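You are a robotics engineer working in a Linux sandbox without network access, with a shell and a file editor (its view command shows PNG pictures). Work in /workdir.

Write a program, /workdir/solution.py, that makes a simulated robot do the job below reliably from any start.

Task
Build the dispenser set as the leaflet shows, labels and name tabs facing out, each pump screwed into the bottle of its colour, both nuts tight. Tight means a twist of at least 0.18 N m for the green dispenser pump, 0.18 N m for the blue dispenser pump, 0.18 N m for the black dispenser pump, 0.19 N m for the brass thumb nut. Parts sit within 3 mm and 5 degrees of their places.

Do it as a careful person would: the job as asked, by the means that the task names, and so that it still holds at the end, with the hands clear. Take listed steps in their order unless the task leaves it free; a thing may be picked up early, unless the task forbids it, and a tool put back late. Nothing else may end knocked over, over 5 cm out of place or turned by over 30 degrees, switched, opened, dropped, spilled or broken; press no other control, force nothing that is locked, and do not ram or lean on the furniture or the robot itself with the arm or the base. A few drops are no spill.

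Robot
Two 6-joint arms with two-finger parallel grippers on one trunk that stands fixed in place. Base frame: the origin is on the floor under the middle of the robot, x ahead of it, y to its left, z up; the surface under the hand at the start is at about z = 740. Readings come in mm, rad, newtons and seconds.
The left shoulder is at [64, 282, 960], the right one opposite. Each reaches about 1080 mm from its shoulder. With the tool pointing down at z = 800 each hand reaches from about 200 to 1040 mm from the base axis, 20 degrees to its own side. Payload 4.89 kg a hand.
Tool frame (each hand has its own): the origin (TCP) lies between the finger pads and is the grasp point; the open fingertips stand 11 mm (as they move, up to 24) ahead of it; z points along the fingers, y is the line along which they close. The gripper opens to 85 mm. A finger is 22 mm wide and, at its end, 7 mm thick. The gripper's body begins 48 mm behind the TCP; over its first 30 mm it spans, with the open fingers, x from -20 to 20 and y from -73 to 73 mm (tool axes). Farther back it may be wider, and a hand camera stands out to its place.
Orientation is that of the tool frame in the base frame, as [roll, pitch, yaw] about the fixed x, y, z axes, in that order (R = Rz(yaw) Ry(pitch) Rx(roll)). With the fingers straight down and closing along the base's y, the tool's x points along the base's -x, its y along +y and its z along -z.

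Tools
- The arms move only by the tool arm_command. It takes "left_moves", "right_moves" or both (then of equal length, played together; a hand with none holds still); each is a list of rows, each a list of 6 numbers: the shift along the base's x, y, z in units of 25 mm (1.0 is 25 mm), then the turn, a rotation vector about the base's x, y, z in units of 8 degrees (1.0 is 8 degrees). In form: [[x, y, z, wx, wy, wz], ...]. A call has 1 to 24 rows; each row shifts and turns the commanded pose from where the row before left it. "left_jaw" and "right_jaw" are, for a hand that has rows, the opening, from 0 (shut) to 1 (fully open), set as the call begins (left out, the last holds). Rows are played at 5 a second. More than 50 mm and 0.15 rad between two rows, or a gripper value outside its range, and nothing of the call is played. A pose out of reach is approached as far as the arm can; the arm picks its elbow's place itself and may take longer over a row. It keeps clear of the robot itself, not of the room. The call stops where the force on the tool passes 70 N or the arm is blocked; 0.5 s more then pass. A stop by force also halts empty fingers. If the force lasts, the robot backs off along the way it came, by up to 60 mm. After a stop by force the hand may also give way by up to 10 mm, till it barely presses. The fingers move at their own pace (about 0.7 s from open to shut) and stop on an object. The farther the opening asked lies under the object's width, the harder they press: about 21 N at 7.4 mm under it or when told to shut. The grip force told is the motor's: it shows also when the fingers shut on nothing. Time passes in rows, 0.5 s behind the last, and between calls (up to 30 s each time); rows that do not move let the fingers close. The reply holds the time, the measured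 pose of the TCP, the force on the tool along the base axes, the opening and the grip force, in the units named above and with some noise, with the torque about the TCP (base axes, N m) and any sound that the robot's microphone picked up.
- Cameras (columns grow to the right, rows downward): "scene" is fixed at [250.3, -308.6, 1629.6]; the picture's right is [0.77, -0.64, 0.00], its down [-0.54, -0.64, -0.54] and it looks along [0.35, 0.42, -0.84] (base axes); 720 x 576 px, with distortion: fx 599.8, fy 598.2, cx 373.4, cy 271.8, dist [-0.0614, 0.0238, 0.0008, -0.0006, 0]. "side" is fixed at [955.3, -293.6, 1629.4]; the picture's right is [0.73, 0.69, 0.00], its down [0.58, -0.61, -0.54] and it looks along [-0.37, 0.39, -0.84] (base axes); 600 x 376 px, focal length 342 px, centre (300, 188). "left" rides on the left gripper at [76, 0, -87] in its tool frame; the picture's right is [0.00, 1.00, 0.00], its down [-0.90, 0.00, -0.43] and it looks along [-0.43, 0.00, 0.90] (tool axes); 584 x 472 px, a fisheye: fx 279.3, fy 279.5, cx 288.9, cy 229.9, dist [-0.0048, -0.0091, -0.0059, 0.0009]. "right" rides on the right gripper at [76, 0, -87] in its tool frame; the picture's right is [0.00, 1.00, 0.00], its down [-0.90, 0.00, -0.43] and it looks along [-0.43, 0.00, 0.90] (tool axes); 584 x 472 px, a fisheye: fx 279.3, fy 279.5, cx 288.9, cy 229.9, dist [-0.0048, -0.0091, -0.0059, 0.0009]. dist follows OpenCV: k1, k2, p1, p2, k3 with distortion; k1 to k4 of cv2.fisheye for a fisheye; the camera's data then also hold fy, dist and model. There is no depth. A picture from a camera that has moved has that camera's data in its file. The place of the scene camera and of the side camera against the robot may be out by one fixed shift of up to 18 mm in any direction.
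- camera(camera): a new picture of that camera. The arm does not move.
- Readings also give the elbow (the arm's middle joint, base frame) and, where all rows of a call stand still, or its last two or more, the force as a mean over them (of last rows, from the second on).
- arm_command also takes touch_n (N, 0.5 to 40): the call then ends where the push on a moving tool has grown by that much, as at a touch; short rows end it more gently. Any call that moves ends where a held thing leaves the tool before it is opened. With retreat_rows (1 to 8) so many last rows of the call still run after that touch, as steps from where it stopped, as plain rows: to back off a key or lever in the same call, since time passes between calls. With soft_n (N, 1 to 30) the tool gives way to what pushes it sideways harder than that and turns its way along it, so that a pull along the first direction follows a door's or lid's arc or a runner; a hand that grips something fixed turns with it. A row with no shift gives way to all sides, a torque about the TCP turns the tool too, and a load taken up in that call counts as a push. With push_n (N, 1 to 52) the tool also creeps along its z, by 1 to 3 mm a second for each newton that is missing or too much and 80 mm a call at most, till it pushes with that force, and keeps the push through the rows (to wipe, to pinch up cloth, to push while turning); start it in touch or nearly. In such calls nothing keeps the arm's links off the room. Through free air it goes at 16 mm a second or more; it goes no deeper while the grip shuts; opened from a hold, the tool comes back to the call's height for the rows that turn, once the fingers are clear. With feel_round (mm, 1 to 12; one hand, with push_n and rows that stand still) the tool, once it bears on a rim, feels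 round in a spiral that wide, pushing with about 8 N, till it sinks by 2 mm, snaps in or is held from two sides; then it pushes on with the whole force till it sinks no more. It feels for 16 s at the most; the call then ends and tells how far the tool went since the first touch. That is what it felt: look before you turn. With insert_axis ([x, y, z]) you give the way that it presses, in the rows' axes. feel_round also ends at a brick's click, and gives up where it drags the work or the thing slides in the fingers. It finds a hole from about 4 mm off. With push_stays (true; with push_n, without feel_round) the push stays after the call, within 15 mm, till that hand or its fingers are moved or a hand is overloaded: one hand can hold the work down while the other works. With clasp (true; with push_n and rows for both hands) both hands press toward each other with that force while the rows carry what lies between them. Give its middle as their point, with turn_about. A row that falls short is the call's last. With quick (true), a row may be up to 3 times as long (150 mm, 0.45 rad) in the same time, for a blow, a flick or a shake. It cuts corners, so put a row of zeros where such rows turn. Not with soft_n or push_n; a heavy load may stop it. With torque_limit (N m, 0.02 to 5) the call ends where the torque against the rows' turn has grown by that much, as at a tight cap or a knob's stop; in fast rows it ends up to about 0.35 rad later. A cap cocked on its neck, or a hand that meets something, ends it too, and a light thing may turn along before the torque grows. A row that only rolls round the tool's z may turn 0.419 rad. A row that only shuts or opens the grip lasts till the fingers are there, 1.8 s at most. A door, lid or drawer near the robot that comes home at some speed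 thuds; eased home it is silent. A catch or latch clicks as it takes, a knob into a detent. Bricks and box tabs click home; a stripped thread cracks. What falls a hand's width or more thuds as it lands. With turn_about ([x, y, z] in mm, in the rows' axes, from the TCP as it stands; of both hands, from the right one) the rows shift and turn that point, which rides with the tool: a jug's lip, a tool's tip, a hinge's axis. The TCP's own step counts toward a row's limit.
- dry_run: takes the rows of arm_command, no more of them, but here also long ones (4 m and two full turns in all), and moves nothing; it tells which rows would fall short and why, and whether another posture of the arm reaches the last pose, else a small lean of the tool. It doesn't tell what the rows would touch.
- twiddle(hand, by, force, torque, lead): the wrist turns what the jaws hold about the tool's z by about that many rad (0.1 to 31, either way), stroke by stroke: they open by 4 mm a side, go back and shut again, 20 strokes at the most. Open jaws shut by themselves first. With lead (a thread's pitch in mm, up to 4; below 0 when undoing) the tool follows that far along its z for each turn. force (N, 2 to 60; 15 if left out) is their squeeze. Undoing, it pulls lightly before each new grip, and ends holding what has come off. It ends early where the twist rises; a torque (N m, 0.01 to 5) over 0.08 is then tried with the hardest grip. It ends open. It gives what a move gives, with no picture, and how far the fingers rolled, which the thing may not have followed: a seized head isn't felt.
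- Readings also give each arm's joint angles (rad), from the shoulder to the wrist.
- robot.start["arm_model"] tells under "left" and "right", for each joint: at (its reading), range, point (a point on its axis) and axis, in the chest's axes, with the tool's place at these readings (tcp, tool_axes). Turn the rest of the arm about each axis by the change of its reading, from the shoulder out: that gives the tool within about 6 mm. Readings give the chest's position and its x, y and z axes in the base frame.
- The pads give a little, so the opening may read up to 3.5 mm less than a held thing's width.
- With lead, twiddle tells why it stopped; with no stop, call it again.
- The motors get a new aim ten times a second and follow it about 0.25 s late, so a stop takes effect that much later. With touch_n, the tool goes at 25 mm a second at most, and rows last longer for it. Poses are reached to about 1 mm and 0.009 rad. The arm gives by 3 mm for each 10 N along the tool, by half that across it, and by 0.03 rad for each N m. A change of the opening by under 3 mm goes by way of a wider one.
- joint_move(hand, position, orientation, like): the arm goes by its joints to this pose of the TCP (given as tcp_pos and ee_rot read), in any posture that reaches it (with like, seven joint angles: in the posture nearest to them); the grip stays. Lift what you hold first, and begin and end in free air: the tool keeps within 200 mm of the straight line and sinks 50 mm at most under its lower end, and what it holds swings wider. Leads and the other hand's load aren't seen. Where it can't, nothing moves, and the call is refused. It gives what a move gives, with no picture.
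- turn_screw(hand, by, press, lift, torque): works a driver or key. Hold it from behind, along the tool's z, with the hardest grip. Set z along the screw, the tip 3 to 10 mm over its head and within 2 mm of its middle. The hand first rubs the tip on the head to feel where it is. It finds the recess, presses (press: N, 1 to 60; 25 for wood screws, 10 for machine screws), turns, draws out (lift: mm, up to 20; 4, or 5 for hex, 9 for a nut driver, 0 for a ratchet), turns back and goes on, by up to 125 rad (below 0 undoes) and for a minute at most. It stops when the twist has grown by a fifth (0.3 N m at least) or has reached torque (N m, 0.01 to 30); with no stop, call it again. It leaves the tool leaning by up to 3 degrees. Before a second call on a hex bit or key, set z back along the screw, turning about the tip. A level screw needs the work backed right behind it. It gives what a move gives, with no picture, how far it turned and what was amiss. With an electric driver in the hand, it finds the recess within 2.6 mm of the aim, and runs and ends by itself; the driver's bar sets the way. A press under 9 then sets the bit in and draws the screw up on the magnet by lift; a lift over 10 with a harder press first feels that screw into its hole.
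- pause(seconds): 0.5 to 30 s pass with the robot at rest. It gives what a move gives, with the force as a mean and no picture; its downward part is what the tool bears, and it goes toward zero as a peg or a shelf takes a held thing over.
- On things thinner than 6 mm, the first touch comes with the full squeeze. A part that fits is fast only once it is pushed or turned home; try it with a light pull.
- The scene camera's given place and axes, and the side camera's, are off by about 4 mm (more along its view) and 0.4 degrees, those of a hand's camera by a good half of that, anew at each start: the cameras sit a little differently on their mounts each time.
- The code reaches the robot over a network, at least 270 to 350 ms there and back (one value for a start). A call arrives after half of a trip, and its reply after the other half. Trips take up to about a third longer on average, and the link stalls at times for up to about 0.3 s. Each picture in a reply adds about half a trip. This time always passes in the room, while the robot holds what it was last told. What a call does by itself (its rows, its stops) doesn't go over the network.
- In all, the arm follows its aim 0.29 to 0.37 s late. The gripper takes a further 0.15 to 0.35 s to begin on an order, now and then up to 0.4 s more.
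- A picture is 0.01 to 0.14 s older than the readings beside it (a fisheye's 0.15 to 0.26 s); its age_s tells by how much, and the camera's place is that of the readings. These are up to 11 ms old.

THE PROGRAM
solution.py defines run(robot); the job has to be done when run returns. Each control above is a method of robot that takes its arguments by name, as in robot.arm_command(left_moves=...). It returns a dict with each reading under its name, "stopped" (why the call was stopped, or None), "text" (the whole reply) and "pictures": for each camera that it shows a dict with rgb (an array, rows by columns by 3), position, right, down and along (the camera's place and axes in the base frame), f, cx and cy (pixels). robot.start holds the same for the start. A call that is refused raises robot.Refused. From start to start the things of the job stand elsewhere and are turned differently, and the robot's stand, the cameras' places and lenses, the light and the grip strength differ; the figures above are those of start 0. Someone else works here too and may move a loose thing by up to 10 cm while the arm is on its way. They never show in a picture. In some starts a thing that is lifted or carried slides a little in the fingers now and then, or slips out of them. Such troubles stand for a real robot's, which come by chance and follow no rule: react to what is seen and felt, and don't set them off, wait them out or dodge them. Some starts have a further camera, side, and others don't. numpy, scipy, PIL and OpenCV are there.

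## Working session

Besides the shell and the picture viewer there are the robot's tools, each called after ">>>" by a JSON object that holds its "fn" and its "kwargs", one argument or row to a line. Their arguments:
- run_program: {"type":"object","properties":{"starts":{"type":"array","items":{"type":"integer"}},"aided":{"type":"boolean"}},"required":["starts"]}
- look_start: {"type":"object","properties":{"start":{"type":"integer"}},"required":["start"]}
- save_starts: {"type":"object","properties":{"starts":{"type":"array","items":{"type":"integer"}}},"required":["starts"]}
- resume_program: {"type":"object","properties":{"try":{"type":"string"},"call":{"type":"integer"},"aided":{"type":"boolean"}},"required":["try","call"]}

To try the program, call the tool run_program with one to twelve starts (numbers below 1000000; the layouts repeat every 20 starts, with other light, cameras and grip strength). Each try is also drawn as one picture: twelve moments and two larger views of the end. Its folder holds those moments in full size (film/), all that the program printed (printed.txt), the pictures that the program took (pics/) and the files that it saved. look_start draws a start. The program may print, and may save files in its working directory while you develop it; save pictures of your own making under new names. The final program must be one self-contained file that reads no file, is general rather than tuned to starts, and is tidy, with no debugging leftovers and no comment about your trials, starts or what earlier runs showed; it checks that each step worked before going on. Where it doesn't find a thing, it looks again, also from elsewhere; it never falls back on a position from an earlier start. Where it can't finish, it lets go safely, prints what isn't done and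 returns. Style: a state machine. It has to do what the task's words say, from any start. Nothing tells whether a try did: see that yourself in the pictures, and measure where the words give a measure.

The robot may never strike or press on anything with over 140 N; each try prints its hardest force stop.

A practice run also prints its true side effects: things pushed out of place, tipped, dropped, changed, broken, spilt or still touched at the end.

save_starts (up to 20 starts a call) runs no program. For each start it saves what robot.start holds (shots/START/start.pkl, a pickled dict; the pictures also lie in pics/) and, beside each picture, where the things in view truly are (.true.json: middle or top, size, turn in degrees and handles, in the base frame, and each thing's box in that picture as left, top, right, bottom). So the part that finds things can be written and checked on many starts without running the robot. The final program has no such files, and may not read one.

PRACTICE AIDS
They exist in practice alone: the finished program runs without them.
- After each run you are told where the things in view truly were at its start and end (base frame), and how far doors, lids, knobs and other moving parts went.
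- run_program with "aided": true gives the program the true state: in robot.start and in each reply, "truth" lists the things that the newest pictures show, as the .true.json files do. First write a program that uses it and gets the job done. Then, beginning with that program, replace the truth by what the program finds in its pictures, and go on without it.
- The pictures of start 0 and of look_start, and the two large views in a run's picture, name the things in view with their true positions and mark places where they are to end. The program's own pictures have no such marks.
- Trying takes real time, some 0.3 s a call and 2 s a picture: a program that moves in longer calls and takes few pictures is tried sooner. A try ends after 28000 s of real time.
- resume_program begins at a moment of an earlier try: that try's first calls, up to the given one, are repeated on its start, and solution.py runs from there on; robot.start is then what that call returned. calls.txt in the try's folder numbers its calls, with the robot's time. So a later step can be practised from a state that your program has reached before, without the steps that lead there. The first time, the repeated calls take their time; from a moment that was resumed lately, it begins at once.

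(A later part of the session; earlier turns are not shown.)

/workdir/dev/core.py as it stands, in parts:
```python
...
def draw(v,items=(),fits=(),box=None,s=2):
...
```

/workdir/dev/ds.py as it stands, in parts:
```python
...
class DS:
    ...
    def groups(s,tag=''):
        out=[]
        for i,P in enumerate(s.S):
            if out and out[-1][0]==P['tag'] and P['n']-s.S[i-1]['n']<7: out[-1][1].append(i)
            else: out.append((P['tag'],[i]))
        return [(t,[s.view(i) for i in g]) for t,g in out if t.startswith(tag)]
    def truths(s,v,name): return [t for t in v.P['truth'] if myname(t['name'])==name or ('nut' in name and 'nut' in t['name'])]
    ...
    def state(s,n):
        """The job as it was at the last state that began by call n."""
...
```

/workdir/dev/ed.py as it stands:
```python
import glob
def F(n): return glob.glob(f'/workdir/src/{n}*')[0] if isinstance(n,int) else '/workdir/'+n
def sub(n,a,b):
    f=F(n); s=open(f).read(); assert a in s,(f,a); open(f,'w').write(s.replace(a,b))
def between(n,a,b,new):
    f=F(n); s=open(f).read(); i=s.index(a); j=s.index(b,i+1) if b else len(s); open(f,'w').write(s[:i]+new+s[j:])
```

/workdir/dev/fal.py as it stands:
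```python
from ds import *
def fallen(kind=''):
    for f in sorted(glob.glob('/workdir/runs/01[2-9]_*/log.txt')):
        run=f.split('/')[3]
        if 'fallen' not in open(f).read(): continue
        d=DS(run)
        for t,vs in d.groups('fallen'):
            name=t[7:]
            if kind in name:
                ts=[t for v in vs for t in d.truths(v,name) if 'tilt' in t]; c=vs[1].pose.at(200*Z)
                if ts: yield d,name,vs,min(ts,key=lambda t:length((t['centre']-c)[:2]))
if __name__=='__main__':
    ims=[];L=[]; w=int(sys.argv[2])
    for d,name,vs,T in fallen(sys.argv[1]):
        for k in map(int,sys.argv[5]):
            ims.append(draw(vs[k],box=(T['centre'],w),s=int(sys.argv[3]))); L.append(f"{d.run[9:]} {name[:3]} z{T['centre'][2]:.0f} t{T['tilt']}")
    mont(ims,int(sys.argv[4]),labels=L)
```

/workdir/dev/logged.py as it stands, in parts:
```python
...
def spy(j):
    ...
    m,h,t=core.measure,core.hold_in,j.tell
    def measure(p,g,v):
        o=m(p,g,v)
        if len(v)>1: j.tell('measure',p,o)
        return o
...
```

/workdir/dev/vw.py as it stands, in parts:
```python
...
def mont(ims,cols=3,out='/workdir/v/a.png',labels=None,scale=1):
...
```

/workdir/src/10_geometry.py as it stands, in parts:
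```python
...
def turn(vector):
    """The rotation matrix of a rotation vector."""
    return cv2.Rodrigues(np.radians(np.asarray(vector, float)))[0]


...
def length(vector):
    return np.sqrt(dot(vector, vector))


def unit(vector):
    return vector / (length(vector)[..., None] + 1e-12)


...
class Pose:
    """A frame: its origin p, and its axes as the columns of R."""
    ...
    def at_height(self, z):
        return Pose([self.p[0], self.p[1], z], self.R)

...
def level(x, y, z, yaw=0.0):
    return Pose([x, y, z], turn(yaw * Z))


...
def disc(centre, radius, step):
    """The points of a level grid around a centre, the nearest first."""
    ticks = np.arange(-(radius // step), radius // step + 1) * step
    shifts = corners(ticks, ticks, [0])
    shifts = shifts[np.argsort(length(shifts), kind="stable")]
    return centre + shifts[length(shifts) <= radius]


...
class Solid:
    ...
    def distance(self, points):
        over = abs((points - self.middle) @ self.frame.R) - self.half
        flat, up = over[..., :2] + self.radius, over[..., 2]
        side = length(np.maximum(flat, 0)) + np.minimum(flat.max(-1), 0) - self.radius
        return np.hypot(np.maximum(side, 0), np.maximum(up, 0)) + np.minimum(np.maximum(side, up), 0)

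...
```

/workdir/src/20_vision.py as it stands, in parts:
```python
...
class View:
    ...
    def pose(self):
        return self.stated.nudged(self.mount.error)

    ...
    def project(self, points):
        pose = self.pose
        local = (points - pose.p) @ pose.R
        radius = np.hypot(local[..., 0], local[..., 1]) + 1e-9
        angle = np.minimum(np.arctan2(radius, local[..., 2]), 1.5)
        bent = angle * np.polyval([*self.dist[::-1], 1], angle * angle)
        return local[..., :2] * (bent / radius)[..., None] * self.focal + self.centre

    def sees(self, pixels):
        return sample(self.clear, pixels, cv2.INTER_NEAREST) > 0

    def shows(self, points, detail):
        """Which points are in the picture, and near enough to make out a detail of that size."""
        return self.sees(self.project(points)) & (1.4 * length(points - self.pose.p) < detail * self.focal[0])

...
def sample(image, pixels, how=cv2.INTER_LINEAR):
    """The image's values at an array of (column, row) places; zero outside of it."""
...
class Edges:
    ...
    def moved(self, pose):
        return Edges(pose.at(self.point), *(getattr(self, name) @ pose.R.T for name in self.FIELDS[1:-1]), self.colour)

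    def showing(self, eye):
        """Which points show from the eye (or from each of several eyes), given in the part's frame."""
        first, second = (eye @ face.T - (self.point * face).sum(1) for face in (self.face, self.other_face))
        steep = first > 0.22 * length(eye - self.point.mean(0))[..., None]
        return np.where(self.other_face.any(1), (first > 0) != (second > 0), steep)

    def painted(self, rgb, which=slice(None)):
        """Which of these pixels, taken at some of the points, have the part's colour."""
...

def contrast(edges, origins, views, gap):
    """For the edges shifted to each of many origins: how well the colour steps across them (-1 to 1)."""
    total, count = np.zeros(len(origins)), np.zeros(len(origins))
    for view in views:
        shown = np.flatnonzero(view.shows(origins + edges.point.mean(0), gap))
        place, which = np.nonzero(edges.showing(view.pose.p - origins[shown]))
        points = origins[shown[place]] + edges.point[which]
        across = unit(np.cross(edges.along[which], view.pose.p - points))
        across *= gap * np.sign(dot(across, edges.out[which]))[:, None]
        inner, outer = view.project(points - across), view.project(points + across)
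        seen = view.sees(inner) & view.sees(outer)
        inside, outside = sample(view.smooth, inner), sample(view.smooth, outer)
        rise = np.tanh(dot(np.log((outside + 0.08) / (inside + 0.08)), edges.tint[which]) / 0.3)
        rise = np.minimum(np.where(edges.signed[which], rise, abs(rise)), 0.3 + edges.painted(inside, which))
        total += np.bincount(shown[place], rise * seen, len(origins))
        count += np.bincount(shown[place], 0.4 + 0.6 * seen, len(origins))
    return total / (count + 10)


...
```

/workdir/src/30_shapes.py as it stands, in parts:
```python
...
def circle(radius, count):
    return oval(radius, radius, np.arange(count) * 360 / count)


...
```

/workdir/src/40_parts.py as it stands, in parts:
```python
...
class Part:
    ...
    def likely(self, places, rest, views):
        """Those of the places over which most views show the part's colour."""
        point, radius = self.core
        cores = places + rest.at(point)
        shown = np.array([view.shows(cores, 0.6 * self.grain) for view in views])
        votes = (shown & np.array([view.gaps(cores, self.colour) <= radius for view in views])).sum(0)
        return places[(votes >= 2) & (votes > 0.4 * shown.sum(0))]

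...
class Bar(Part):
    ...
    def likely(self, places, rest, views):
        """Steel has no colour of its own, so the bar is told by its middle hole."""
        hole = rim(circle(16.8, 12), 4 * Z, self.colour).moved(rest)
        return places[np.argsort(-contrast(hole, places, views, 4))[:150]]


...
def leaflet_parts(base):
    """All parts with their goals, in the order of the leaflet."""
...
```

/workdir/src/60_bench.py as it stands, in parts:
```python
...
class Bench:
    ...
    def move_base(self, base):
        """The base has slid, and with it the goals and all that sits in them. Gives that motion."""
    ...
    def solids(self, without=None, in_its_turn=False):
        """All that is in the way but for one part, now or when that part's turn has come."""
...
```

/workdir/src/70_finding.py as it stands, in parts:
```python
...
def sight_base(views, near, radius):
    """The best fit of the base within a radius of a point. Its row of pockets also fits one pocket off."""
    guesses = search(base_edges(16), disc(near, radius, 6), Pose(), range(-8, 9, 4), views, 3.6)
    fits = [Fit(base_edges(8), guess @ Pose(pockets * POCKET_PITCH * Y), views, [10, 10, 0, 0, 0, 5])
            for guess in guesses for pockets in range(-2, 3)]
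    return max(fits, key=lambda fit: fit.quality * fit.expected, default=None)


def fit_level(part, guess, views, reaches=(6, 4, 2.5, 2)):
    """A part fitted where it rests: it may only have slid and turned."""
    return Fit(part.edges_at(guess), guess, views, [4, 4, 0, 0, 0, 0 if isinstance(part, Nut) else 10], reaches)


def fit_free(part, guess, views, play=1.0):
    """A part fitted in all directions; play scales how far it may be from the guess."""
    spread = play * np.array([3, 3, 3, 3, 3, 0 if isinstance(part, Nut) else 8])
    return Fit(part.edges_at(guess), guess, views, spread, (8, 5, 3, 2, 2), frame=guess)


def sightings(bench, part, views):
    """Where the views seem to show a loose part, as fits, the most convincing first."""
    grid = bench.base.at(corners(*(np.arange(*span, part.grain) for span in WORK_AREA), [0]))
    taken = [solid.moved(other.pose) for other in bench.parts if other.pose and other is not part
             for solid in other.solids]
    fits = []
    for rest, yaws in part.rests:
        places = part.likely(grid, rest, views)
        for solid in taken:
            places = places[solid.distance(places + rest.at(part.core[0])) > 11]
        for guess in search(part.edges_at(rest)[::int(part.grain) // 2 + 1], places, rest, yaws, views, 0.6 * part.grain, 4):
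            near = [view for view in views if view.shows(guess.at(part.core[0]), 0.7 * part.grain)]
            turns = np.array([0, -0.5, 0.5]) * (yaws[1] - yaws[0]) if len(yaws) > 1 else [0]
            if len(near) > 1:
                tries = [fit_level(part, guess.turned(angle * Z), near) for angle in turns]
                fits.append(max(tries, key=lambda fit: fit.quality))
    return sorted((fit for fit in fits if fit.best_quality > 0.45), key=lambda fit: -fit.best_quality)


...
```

```bash
cd /workdir/dev; export OMP_NUM_THREADS=1 OPENBLAS_NUM_THREADS=1; cp -r ../src ../src_v1; cat > e1.py <<'E'
from ed import *
between(20,"def contrast(",None,'''def contrast(edges, origins, axes, views, gap):
    """For the edges put in each of many frames: how well the colour steps across them (-1 to 1)."""
    total, count = np.zeros(len(origins)), np.zeros(len(origins))
    axes = np.broadcast_to(axes, (len(origins), 3, 3))
    for view in views:
        shown = np.flatnonzero(view.shows(origins + axes @ edges.point.mean(0), gap))
        eyes = np.einsum("ni,nij->nj", view.pose.p - origins, axes)
        frame, which = np.nonzero(edges.showing(eyes[shown]))
        frame, points = shown[frame], edges.point[which]
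        across = unit(np.cross(edges.along[which], eyes[frame] - points))
        across *= gap * np.sign(dot(across, edges.out[which]))[:, None]
        inner, outer = (view.project(origins[frame] + dot(axes[frame], beside[:, None]))
                        for beside in (points - across, points + across))
        seen = view.sees(inner) & view.sees(outer)
        inside, outside = sample(view.smooth, inner), sample(view.smooth, outer)
        rise = np.tanh(dot(np.log((outside + 0.08) / (inside + 0.08)), edges.tint[which]) / 0.3)
        rise = np.minimum(np.where(edges.signed[which], rise, abs(rise)), 0.3 + edges.painted(inside, which))
        total += np.bincount(frame, rise * seen, len(origins))
        count += np.bincount(frame, 0.4 + 0.6 * seen, len(origins))
    return total / (count + 10)


def leaders(scores, origins, axes, apart, keep):
    """The poses with the best scores, no two of them close together."""
    best = []
    for index in np.argsort(-scores):
        if len(best) < keep and scores[index] > 0.1 and all(length(origins[index] - pose.p) > apart for pose in best):
            best.append(Pose(origins[index], axes[index]))
    return best


def search(edges, origins, yaws, views, gap, keep=1):
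    """The upright poses that suit the views best, of all at these origins and yaws."""
    found = []
    for yaw in yaws:
        scores = contrast(edges, origins, turn(yaw * Z), views, gap)
        found += [(scores[i], origins[i], turn(yaw * Z)) for i in np.argsort(-scores)[:20 * keep]]
    return leaders(*map(np.array, zip(*found)), 7 * gap, keep) if found else []


def climb(edges, origins, axes, views, gap, keep):
    """The poses that suit the views best, as reached from the most promising frames in ever smaller steps."""
    random = np.random.default_rng(0)
    levers = np.sqrt([(np.cross(edges.point, axis) ** 2).sum(1).mean() for axis in (X, Y, Z)])
    scores = contrast(edges, origins, axes, views, 1.3 * gap)
    for count, size in ((120, 1.0), (80, 1.0), (50, 0.7), (40, 0.5), (30, 0.35), (30, 0.25)):
        parents = np.repeat(np.argsort(-scores)[:count], 25)
        steps = gap * size * random.standard_t(2, (len(parents), 6)) * (random.random((len(parents), 6)) < 0.5)
        steps[::25] = 0
        origins = origins[parents] + dot(axes[parents], steps[:, None, :3])
        axes = axes[parents] @ Rotation.from_rotvec(steps[:, 3:] / levers).as_matrix()
        scores = contrast(edges, origins, axes, views, (0.5 + 0.5 * size) * gap)
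        best = scores.reshape(-1, 25).argmax(1) + np.arange(0, len(parents), 25)
        scores, origins, axes = scores[best], origins[best], axes[best]
    return leaders(scores, origins, axes, 0.6 * gap, keep)


''')
sub(70,"disc(near, radius, 6), Pose(), range","disc(near, radius, 6), range")
sub(70,"places, rest, yaws, views","places + rest.p, yaws, views")
sub(40,"contrast(hole, places, views, 4)","contrast(hole, places, np.eye(3), views, 4)")
sub(70,"def measure(",'''def tumbled(bench, part, views, near, radius):
    """Fits of a part that may lie any way up and on anything, within a radius of a point."""
    random, core = np.random.default_rng(0), Pose(part.core[0])
    ground = disc(np.r_[near[:2], bench.table], radius, part.grain)
    places = (ground[:, None] + np.outer(np.arange(3, 150, part.grain), Z)).reshape(-1, 3)
    places = part.likely(places, core.inv(), views)
    for solid in bench.solids(part):
        places = places[solid.distance(places) > 1]
    if not len(places):
        return []
    axes = np.vstack([Rotation.random(3000, random).as_matrix(),
                      [turn(random.uniform(0, 360) * Z) @ turn(tilt * X) for tilt in (0, 90) * 1500]])
    edges = part.edges[::int(part.grain) // 2 + 1].moved(core.inv())
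    guesses = climb(edges, random.choice(places, len(axes)), axes, views, 0.7 * part.grain, 6)
    return sorted((fit_free(part, guess @ core.inv(), views, 2) for guess in guesses), key=lambda fit: -fit.quality)


def measure(''')
E
python3 e1.py; cat > f1.py <<'E'
from fal import *
ims=[];L=[]; kind=sys.argv[1]; w=int(sys.argv[2]); far=len(sys.argv)>5
for d,name,vs,T in fallen(kind):
    j=d.state(vs[0].P['n']); b=j.bench; p=next(q for q in b.parts if q.name==name)
    fresh=next(q for q in leaflet_parts(b.base) if q.name==name); p.edges,p.sunken_edges,p.skin=fresh.edges,fresh.sunken_edges,fresh.skin; b.move_base(b.base)
    if far:
        g=[x for t,x in d.groups('search '+name)]
        if not g: continue
        vs=g[0]
    t0=time.time(); fs=tumbled(b,p,vs,np.array(T['centre']),130 if far else 70)
    f=fs[0] if fs else None
    print(d.run[9:],name[:9],T['centre'],T.get('yaw'),T['tilt'],'|',f and (f.pose.at(p.core[0]).round(),round(f.pose.tilt)),[(round(x.quality,2),round(x.best_quality,2)) for x in fs[:2]],f'{time.time()-t0:.1f}s')
    ims.append(draw(vs[1],[(p.edges,f.pose)] if f else [],box=(f.pose.at(p.core[0]) if f else T['centre'],w),s=int(sys.argv[3]))); L.append(f"{d.run[9:]} {name[:3]} t{T['tilt']}")
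mont(ims,int(sys.argv[4]),labels=L)
E
python3 f1.py pump 60 2 6 | sed -E 's/np.float64//g; s/array//; s/\.0//g'
```

```text
301 black pum [727, -237, 754] -20 90 | (([ 743., -189.,  755.]), 92) [((0.88), (0.93)), ((0.73), (0.75))] 0.9s
301 blue pump [613, -154, 758] 77 93 | (([ 662., -166.,  756.]), 94) [((0.83), (0.9)), ((0.83), (0.9))] 0.8s
301 green pum [720, -256, 754] 50 90 | (([ 758., -288.,  755.]), 90) [((0.89), (0.92)), ((0.88), (0.92))] 0.8s
303 black pum [746, -161, 754] -13 90 | (([ 758., -109.,  753.]), 89) [((0.49), (0.74)), ((0.43), (0.65))] 1.1s
303 blue pump [653, -165, 811] -87 0 | (([ 653., -165.,  863.]), 0) [((0.89), (0.92)), ((0.89), (0.92))] 1s
303 green pum [748, -87, 828] -170 122 | (([742., -43., 799.]), 122) [((0.85), (0.88)), ((0.85), (0.88))] 1s
305 black pum [546, -271, 871] -94 54 | (([ 574., -208.,  919.]), 125) [((0.35), (0.41)), ((0.32), (0.36))] 1s
305 blue pump [628, 9, 780] 177 90 | (([631.,  61., 780.]), 93) [((0.75), (0.86)), ((0.75), (0.86))] 0.7s
305 green pum [700, -122, 751] 115 86 | (([ 746., -142.,  755.]), 87) [((0.88), (0.89)), ((0.88), (0.89))] 0.7s
307 black pum [864, -51, 754] 170 90 | (([ 855., -102.,  756.]), 91) [((0.74), (0.85)), ((0.71), (0.78))] 0.8s
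307 green pum [793, -316, 754] -92 90 | (([ 844., -318.,  755.]), 91) [((0.64), (0.96)), ((0.64), (0.96))] 0.7s
309 black pum [778, -226, 754] 18 90 | (([ 761., -177.,  755.]), 92) [((0.72), (0.75)), ((0.31), (0.36))] 0.7s
309 blue pump [592, -12, 825] 12 27 | (([606.,   7., 870.]), 27) [((0.81), (0.83)), ((0.81), (0.83))] 0.7s
311 black pum [619, -178, 754] 65 90 | (([ 665., -199.,  754.]), 91) [((0.73), (0.89)), ((0.73), (0.89))] 0.8s
311 green pum [622, -213, 754] 66 90 | (([ 669., -234.,  755.]), 91) [((0.68), (0.92)), ((0.68), (0.92))] 0.8s
313 blue pump [652, 31, 780] 9 90 | (([644.,  81., 781.]), 91) [((0.79), (0.82)), ((0.79), (0.83))] 0.8s
313 green pum [635, -116, 756] 93 92 | (([ 687., -112.,  753.]), 92) [((0.64), (0.86)), ((0.63), (0.86))] 0.9s
```

View /workdir/v/a.png

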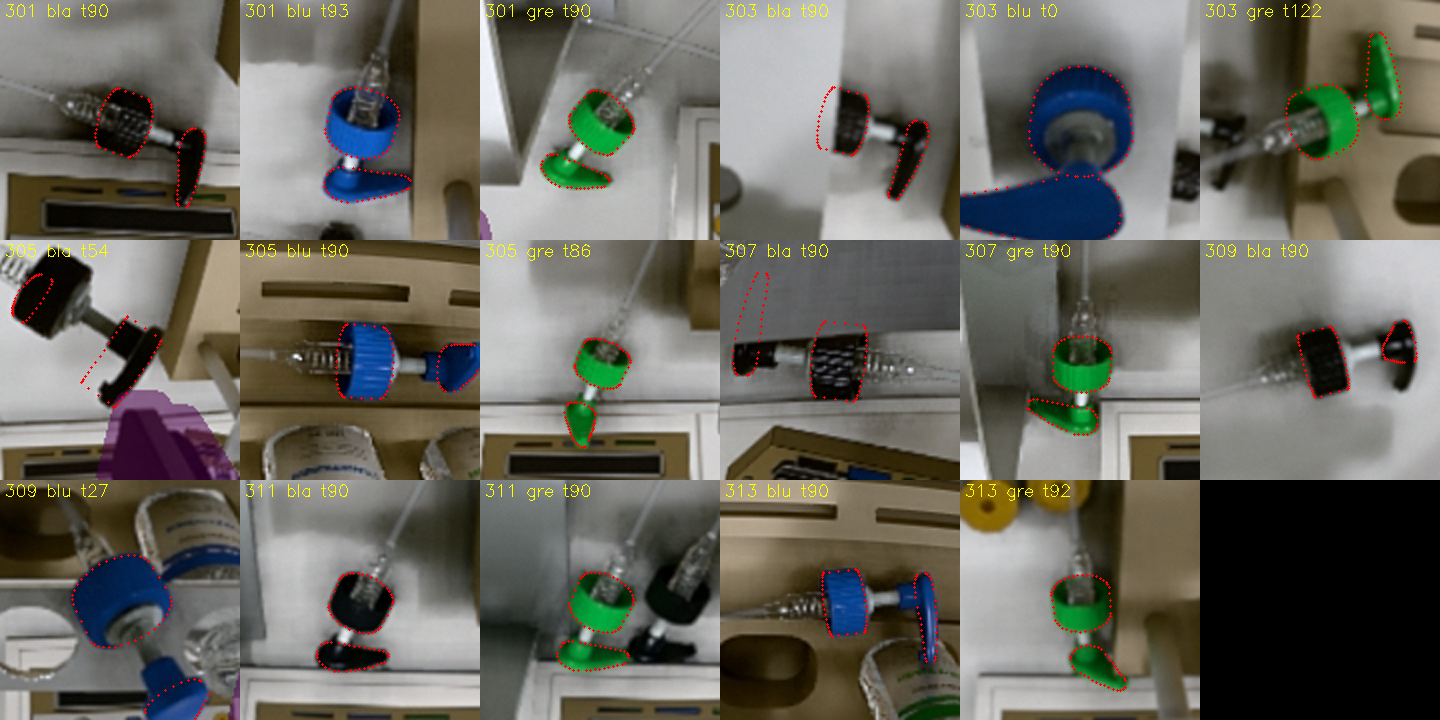

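```bash
cd /workdir/dev; export OMP_NUM_THREADS=1 OPENBLAS_NUM_THREADS=1; cat > cl <<'E'
#!/bin/bash
sed -E 's/np.float64//g; s/array//; s/\.0\b//g; s/[()]//g; s/  */ /g; s/\.,/,/g; s/, /,/g'
E
chmod +x cl; python3 f1.py nut 30 3 8 | ./cl; cp ../v/a.png ../v/n.png;  python3 f1.py tab 45 2 8 | ./cl; cp ../v/a.png ../v/t.png; python3 f1.py bottle 45 2 8 | ./cl; cp ../v/a.png ../v/b.png; python3 f1.py trough 200 1 3 | ./cl;  cp ../v/a.png ../v/r.png; python3 f1.py bar 200 1 3 | ./cl; python3 - <<'E'
import cv2,numpy as np
I=[cv2.imread(f'/workdir/v/{k}.png') for k in 'ntbr']; W=max(i.shape[1] for i in I)
cv2.imwrite('/workdir/v/a.png',np.vstack([np.pad(i,((0,0),(0,W-i.shape[1]),(0,0))) for i in I]))
E
```

```text
301 left nut [514,-229,747] -84 0 | [ 513,-228,749.],174 [0.9,0.9,0.88,0.89] 0.4s
301 right nut [419,-331,752] -88 90 | [ 415,-331,752.],90 [0.92,0.93,0.91,0.91] 0.5s
303 left nut [541,-72,747] 78 0 | [541,-71,748.],173 [0.92,0.96,0.89,0.9] 0.7s
303 right nut [575,-129,747] -29 0 | [ 575,-128,747.],164 [0.83,0.85,0.82,0.89] 0.7s
305 left nut [685,-22,753] 109 0 | [642,-19,862.],104 [0.24,0.22,0.23,0.25] 0.6s
305 right nut [461,-112,747] 59 0 | [ 461,-112,749.],4 [0.94,0.95,0.93,0.94] 0.5s
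307 left nut [765,-346,752] -135 0 | [ 763,-340,770.],83 [0.43,0.64,0.41,0.62] 0.6s
307 right nut [643,-500,747] -107 180 | [ 642,-500,747.],6 [0.94,0.96,0.93,0.95] 0.5s
309 left nut [590,23,778] -89 90 | [591,23,778.],90 [0.9,0.92,0.9,0.92] 0.6s
309 right nut [614,-75,779] -130 180 | [613,-75,779.],6 [0.7,0.95,0.67,0.93] 0.6s
311 left nut [475,-122,750] 67 37 | [ 473,-122,752.],41 [0.97,0.99,0.97,0.99] 0.7s
311 right nut [367,-185,747] -171 0 | [ 367,-185,749.],3 [0.9,0.9,0.9,0.9] 0.6s
313 left nut [636,-153,747] -98 0 | [ 636,-153,751.],5 [0.94,0.96,0.83,0.9] 0.6s
313 right nut [628,-122,747] 100 180 | [ 636,-153,751.],5 [0.95,0.98,0.94,0.98] 0.6s
300 left nut [547,163,747] -143 0 | [547,163,751.],29 [0.87,0.93,0.86,0.88] 0.5s
301 black nam [509,215,768] 79 180 | [508,215,772.],2 [0.74,0.76,0.69,0.82] 0.8s
301 blue name [540,208,759] -104 0 | [539,208,763.],3 [0.75,0.85,0.75,0.85] 0.7s
301 green nam [502,216,759] -104 13 | [502,215,763.],20 [0.81,0.92,0.81,0.93] 0.7s
303 blue name [679,189,754] -92 0 | [679,189,749.],179 [0.95,0.96,0.95,0.96] 0.7s
303 green nam [593,289,768] -85 0 | [593,289,762.],179 [0.93,0.98,0.8,0.88] 0.7s
307 blue name [628,63,742] -103 90 | [633,62,742.],95 [1,1,1,1] 0.8s
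307 green nam [582,223,754] 89 180 | [583,223,747.],179 [0.99,1,0.92,0.94] 0.8s
311 black nam [403,130,751] -92 93 | [407,131,750.],92 [0.92,0.99,0.75,0.83] 0.8s
311 blue name [437,185,768] -81 0 | [437,185,761.],179 [0.89,0.95,0.87,0.91] 0.7s
311 green nam [510,107,754] -86 0 | [510,107,759.],2 [0.79,0.84,0.79,0.84] 0.7s
313 black nam [491,256,768] -81 0 | [491,248,773.],9 [0.47,0.63,0.37,0.51] 0.8s
313 blue name [587,165,754] -85 0 | [587,165,750.],179 [0.95,1,0.85,0.96] 0.8s
313 green nam [556,191,742] -79 90 | [561,192,744.],95 [0.99,0.99,0.99,0.99] 0.7s
301 green bot [664,76,791] -98 90 | [682,73,791.],91 [0.98,1,0.98,1] 0.7s
303 black bot [666,435,804] 12 0 | [667,436,824.],6 [0.6,0.69,0.41,0.32] 0.7s
305 black bot [599,276,804] -108 0 | [592,292,772.],4 [0.49,0.42,0.49,0.44] 0.7s
307 green bot [675,215,804] -24 0 | [671,206,795.],3 [0.46,0.41,0.46,0.3] 0.6s
309 black bot [553,247,804] 89 0 | [553,247,822.],4 [0.77,0.8,0.47,0.33] 0.7s
311 green bot [478,244,804] -105 0 | [482,241,808.],12 [0.54,0.64,0.52,0.35] 0.6s
313 blue bott [619,379,804] 62 0 | [619,379,825.],1 [0.79,0.79,0.77,0.77] 0.6s
209 green bot [584,337,759] 7 90 | [587,317,758.],89 [0.94,0.95,0.94,0.95] 0.6s
301 drip trou [646,27,804] -91 13 | [646,29,800.],22 [0.84,0.9,0.68,0.79] 1.3s
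305 drip trou [631,52,800] 94 13 | [631,51,800.],13 [0.81,0.91,0.81,0.91] 1.3s
313 drip trou [611,64,790] -97 90 | [610,65,791.],90 [0.9,0.96,0.9,0.96] 1.0s
301 locking b [537,-2,756] -84 0 | [537,-2,755.],1 [0.9,0.91,0.9,0.91] 1.5s
303 locking b [645,88,756] -90 0 | [645,88,757.],1 [0.88,0.91,0.88,0.91] 1.7s
```

View /workdir/v/a.png

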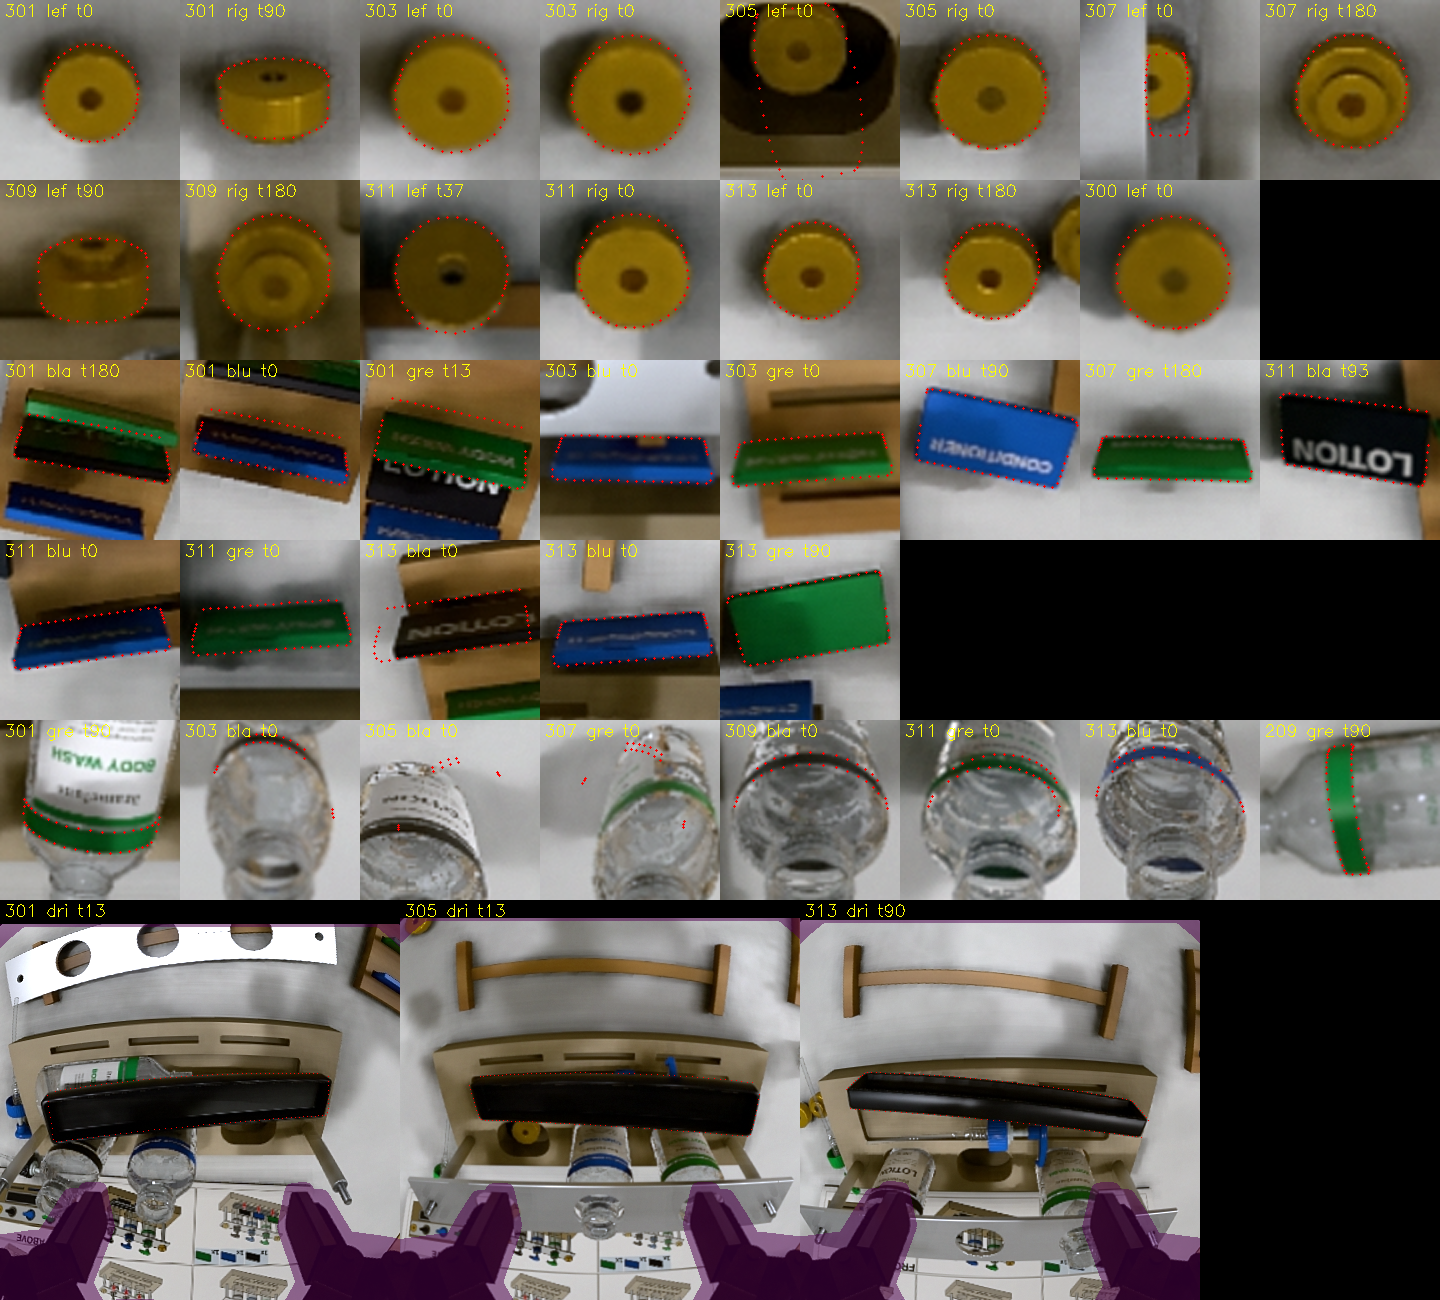

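```bash
cd /workdir/dev; export OMP_NUM_THREADS=1 OPENBLAS_NUM_THREADS=1; cat > f2.py <<'E'
from fal import *
def prof(v,c,z):
    out=[]
    for r in (4.5,5.5,6.5,7.5,8.5,9.5,10.5):
        out.append(sample(v.smooth,v.project(circle(r,24)[0]+[c[0],c[1],z])).mean(1))
    return np.array(out)
def feat(v,c,z):
    g=prof(v,c,z); P=np.array([circle(r,24)[0][:,:2] for r in (4.5,5.5,6.5,7.5,8.5,9.5,10.5)])
    g,P=g[1:6].ravel(),P[1:6].reshape(-1,2); A=np.c_[P,np.ones(len(P))]
    return (g-A@np.linalg.lstsq(A,g,rcond=None)[0]).std()/g.mean()
nut=Nut('n','brass',Pose())
def go(vs,T,tag):
    if T['tilt'] not in(0,180): return
    c=np.array(T['centre']); g=level(c[0],c[1],c[2]-7-(3.7 if T['tilt'] else 0))
    f=Fit(nut.edges,g,vs,[4,4,4,0,0,0]); f0=fit_level(nut,g.at_height(c[2]-7),vs)
    print(tag,T['tilt'],'dz %.1f q %.2f/%.2f'%(f.pose.p[2]-(c[2]-7),f.quality,f0.quality),np.round([100*feat(v,f0.pose.p,f0.pose.p[2]+13.8) for v in vs]))
for d,name,vs,T in fallen('nut'): go(vs,T,d.run[9:])
for run in ['013_start230','013_start239','013_start234','012_start209','013_start222','013_start223','013_start225','013_start226','013_start228','013_start231','013_start233','014_start300','014_start302','014_start304']:
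    d=DS(run); n=0
    for t,vs in d.groups('FIND'):
        if 'nut' not in t: continue
        vs=vs[-3:]; c=vs[1].pose.at(200*Z); ts=[x for x in d.truths(vs[1],'nut') if length(x['centre']-c)<25]
        if ts and n<2: go(vs,ts[0],run[9:]); n+=1
E
python3 f2.py
```

```text
301 0 dz 0.7 q 0.87/0.87 [7. 2. 1.]
303 0 dz 0.6 q 0.90/0.83 [1. 1. 1.]
303 0 dz -0.9 q 0.83/0.79 [6. 2. 1.]
305 0 dz 3.5 q 0.31/0.33 [ 4.  5. 15.]
305 0 dz -1.1 q 0.94/0.91 [2. 1. 1.]
307 0 dz 1.1 q 0.45/0.45 [ 8. 16. 10.]
307 180 dz -3.2 q 0.95/0.46 [16. 13. 12.]
309 180 dz -3.2 q 0.69/0.38 [10. 12. 15.]
311 0 dz -1.4 q 0.90/0.89 [2. 2. 1.]
313 0 dz 1.4 q 0.94/0.87 [4. 2. 2.]
313 180 dz -2.7 q 0.90/0.71 [15. 11. 16.]
300 0 dz 1.2 q 0.88/0.83 [1. 3. 1.]
```

```bash
cd /workdir/runs; for w in over measure held set; do for p in bottle bar nut pump trough tab; do echo -n "$w $p: "; cat 01[2345]_*/log.txt | grep -E "BELIEF $w (SLID )?q .* $p \[" | sed -E 's/.* q ([0-9.]+) .*/\1/' | sort -n | awk '{a[NR]=$1} END{printf "n=%d low:", NR; for(i=1;i<=8&&i<=NR;i++) printf " %s",a[i]; print " p25",a[int(NR/4)+1],"med",a[int(NR/2)+1]}'; done; done
```

```text
over bottle: n=108 low: 0.35 0.45 0.45 0.50 0.54 0.55 0.58 0.58 p25 0.67 med 0.70
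over bar: n=35 low: 0.88 0.89 0.91 0.91 0.91 0.91 0.92 0.92 p25 0.92 med 0.93
over nut: n=70 low: 0.86 0.88 0.88 0.90 0.90 0.90 0.93 0.93 p25 0.95 med 0.95
over pump: n=83 low: 0.63 0.79 0.79 0.87 0.87 0.87 0.87 0.87 p25 0.89 med 0.90
over trough: n=37 low: 0.72 0.81 0.82 0.89 0.90 0.90 0.91 0.91 p25 0.95 med 0.98
over tab: n=67 low: 0.94 0.96 0.96 0.96 0.96 0.98 0.98 0.98 p25 0.98 med 1.00
measure bottle: n=111 low: 0.64 0.65 0.67 0.67 0.68 0.68 0.69 0.70 p25 0.74 med 0.80
measure bar: n=8 low: 0.83 0.84 0.85 0.85 0.85 0.86 0.86 0.86 p25 0.85 med 0.85
measure nut: n=18 low: 0.63 0.63 0.67 0.67 0.70 0.74 0.75 0.85 p25 0.70 med 0.94
measure pump: n=6 low: 0.57 0.85 0.86 0.87 0.87 0.88 p25 0.85 med 0.87
measure trough: n=26 low: 0.70 0.70 0.71 0.71 0.71 0.72 0.72 0.72 p25 0.72 med 0.83
measure tab: n=9 low: 0.60 0.66 0.67 0.68 0.68 0.68 0.69 0.75 p25 0.67 med 0.68
held bottle: n=97 low: 0.07 0.33 0.67 0.81 0.88 0.88 0.88 0.92 p25 1.00 med 1.00
held bar: n=31 low: 0.72 0.72 0.75 0.75 0.76 0.76 0.80 0.82 p25 0.82 med 0.86
held nut: n=52 low: 0.89 0.90 0.94 0.95 1.00 1.00 1.00 1.00 p25 1.00 med 1.00
held pump: n=69 low: 0.67 0.73 0.75 0.75 0.77 0.78 0.79 0.79 p25 0.82 med 0.84
held trough: n=39 low: 0.73 0.76 0.79 0.80 0.81 0.81 0.83 0.83 p25 0.85 med 0.91
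held tab: n=55 low: 0.88 0.94 0.94 0.95 0.96 0.96 0.97 0.97 p25 0.97 med 1.00
set bottle: n=215 low: 0.62 0.65 0.68 0.68 0.70 0.71 0.71 0.72 p25 0.83 med 0.89
set bar: n=37 low: 0.58 0.69 0.69 0.70 0.71 0.73 0.73 0.73 p25 0.75 med 0.82
set nut: n=89 low: 0.40 0.76 0.83 0.83 0.86 0.86 0.90 0.92 p25 0.95 med 0.98
set pump: n=104 low: 0.68 0.69 0.71 0.71 0.71 0.74 0.74 0.74 p25 0.83 med 0.86
set trough: n=31 low: 0.47 0.59 0.66 0.69 0.71 0.72 0.82 0.83 p25 0.83 med 0.95
set tab: n=71 low: 0.60 0.62 0.63 0.63 0.64 0.71 0.73 0.73 p25 0.86 med 0.99
```

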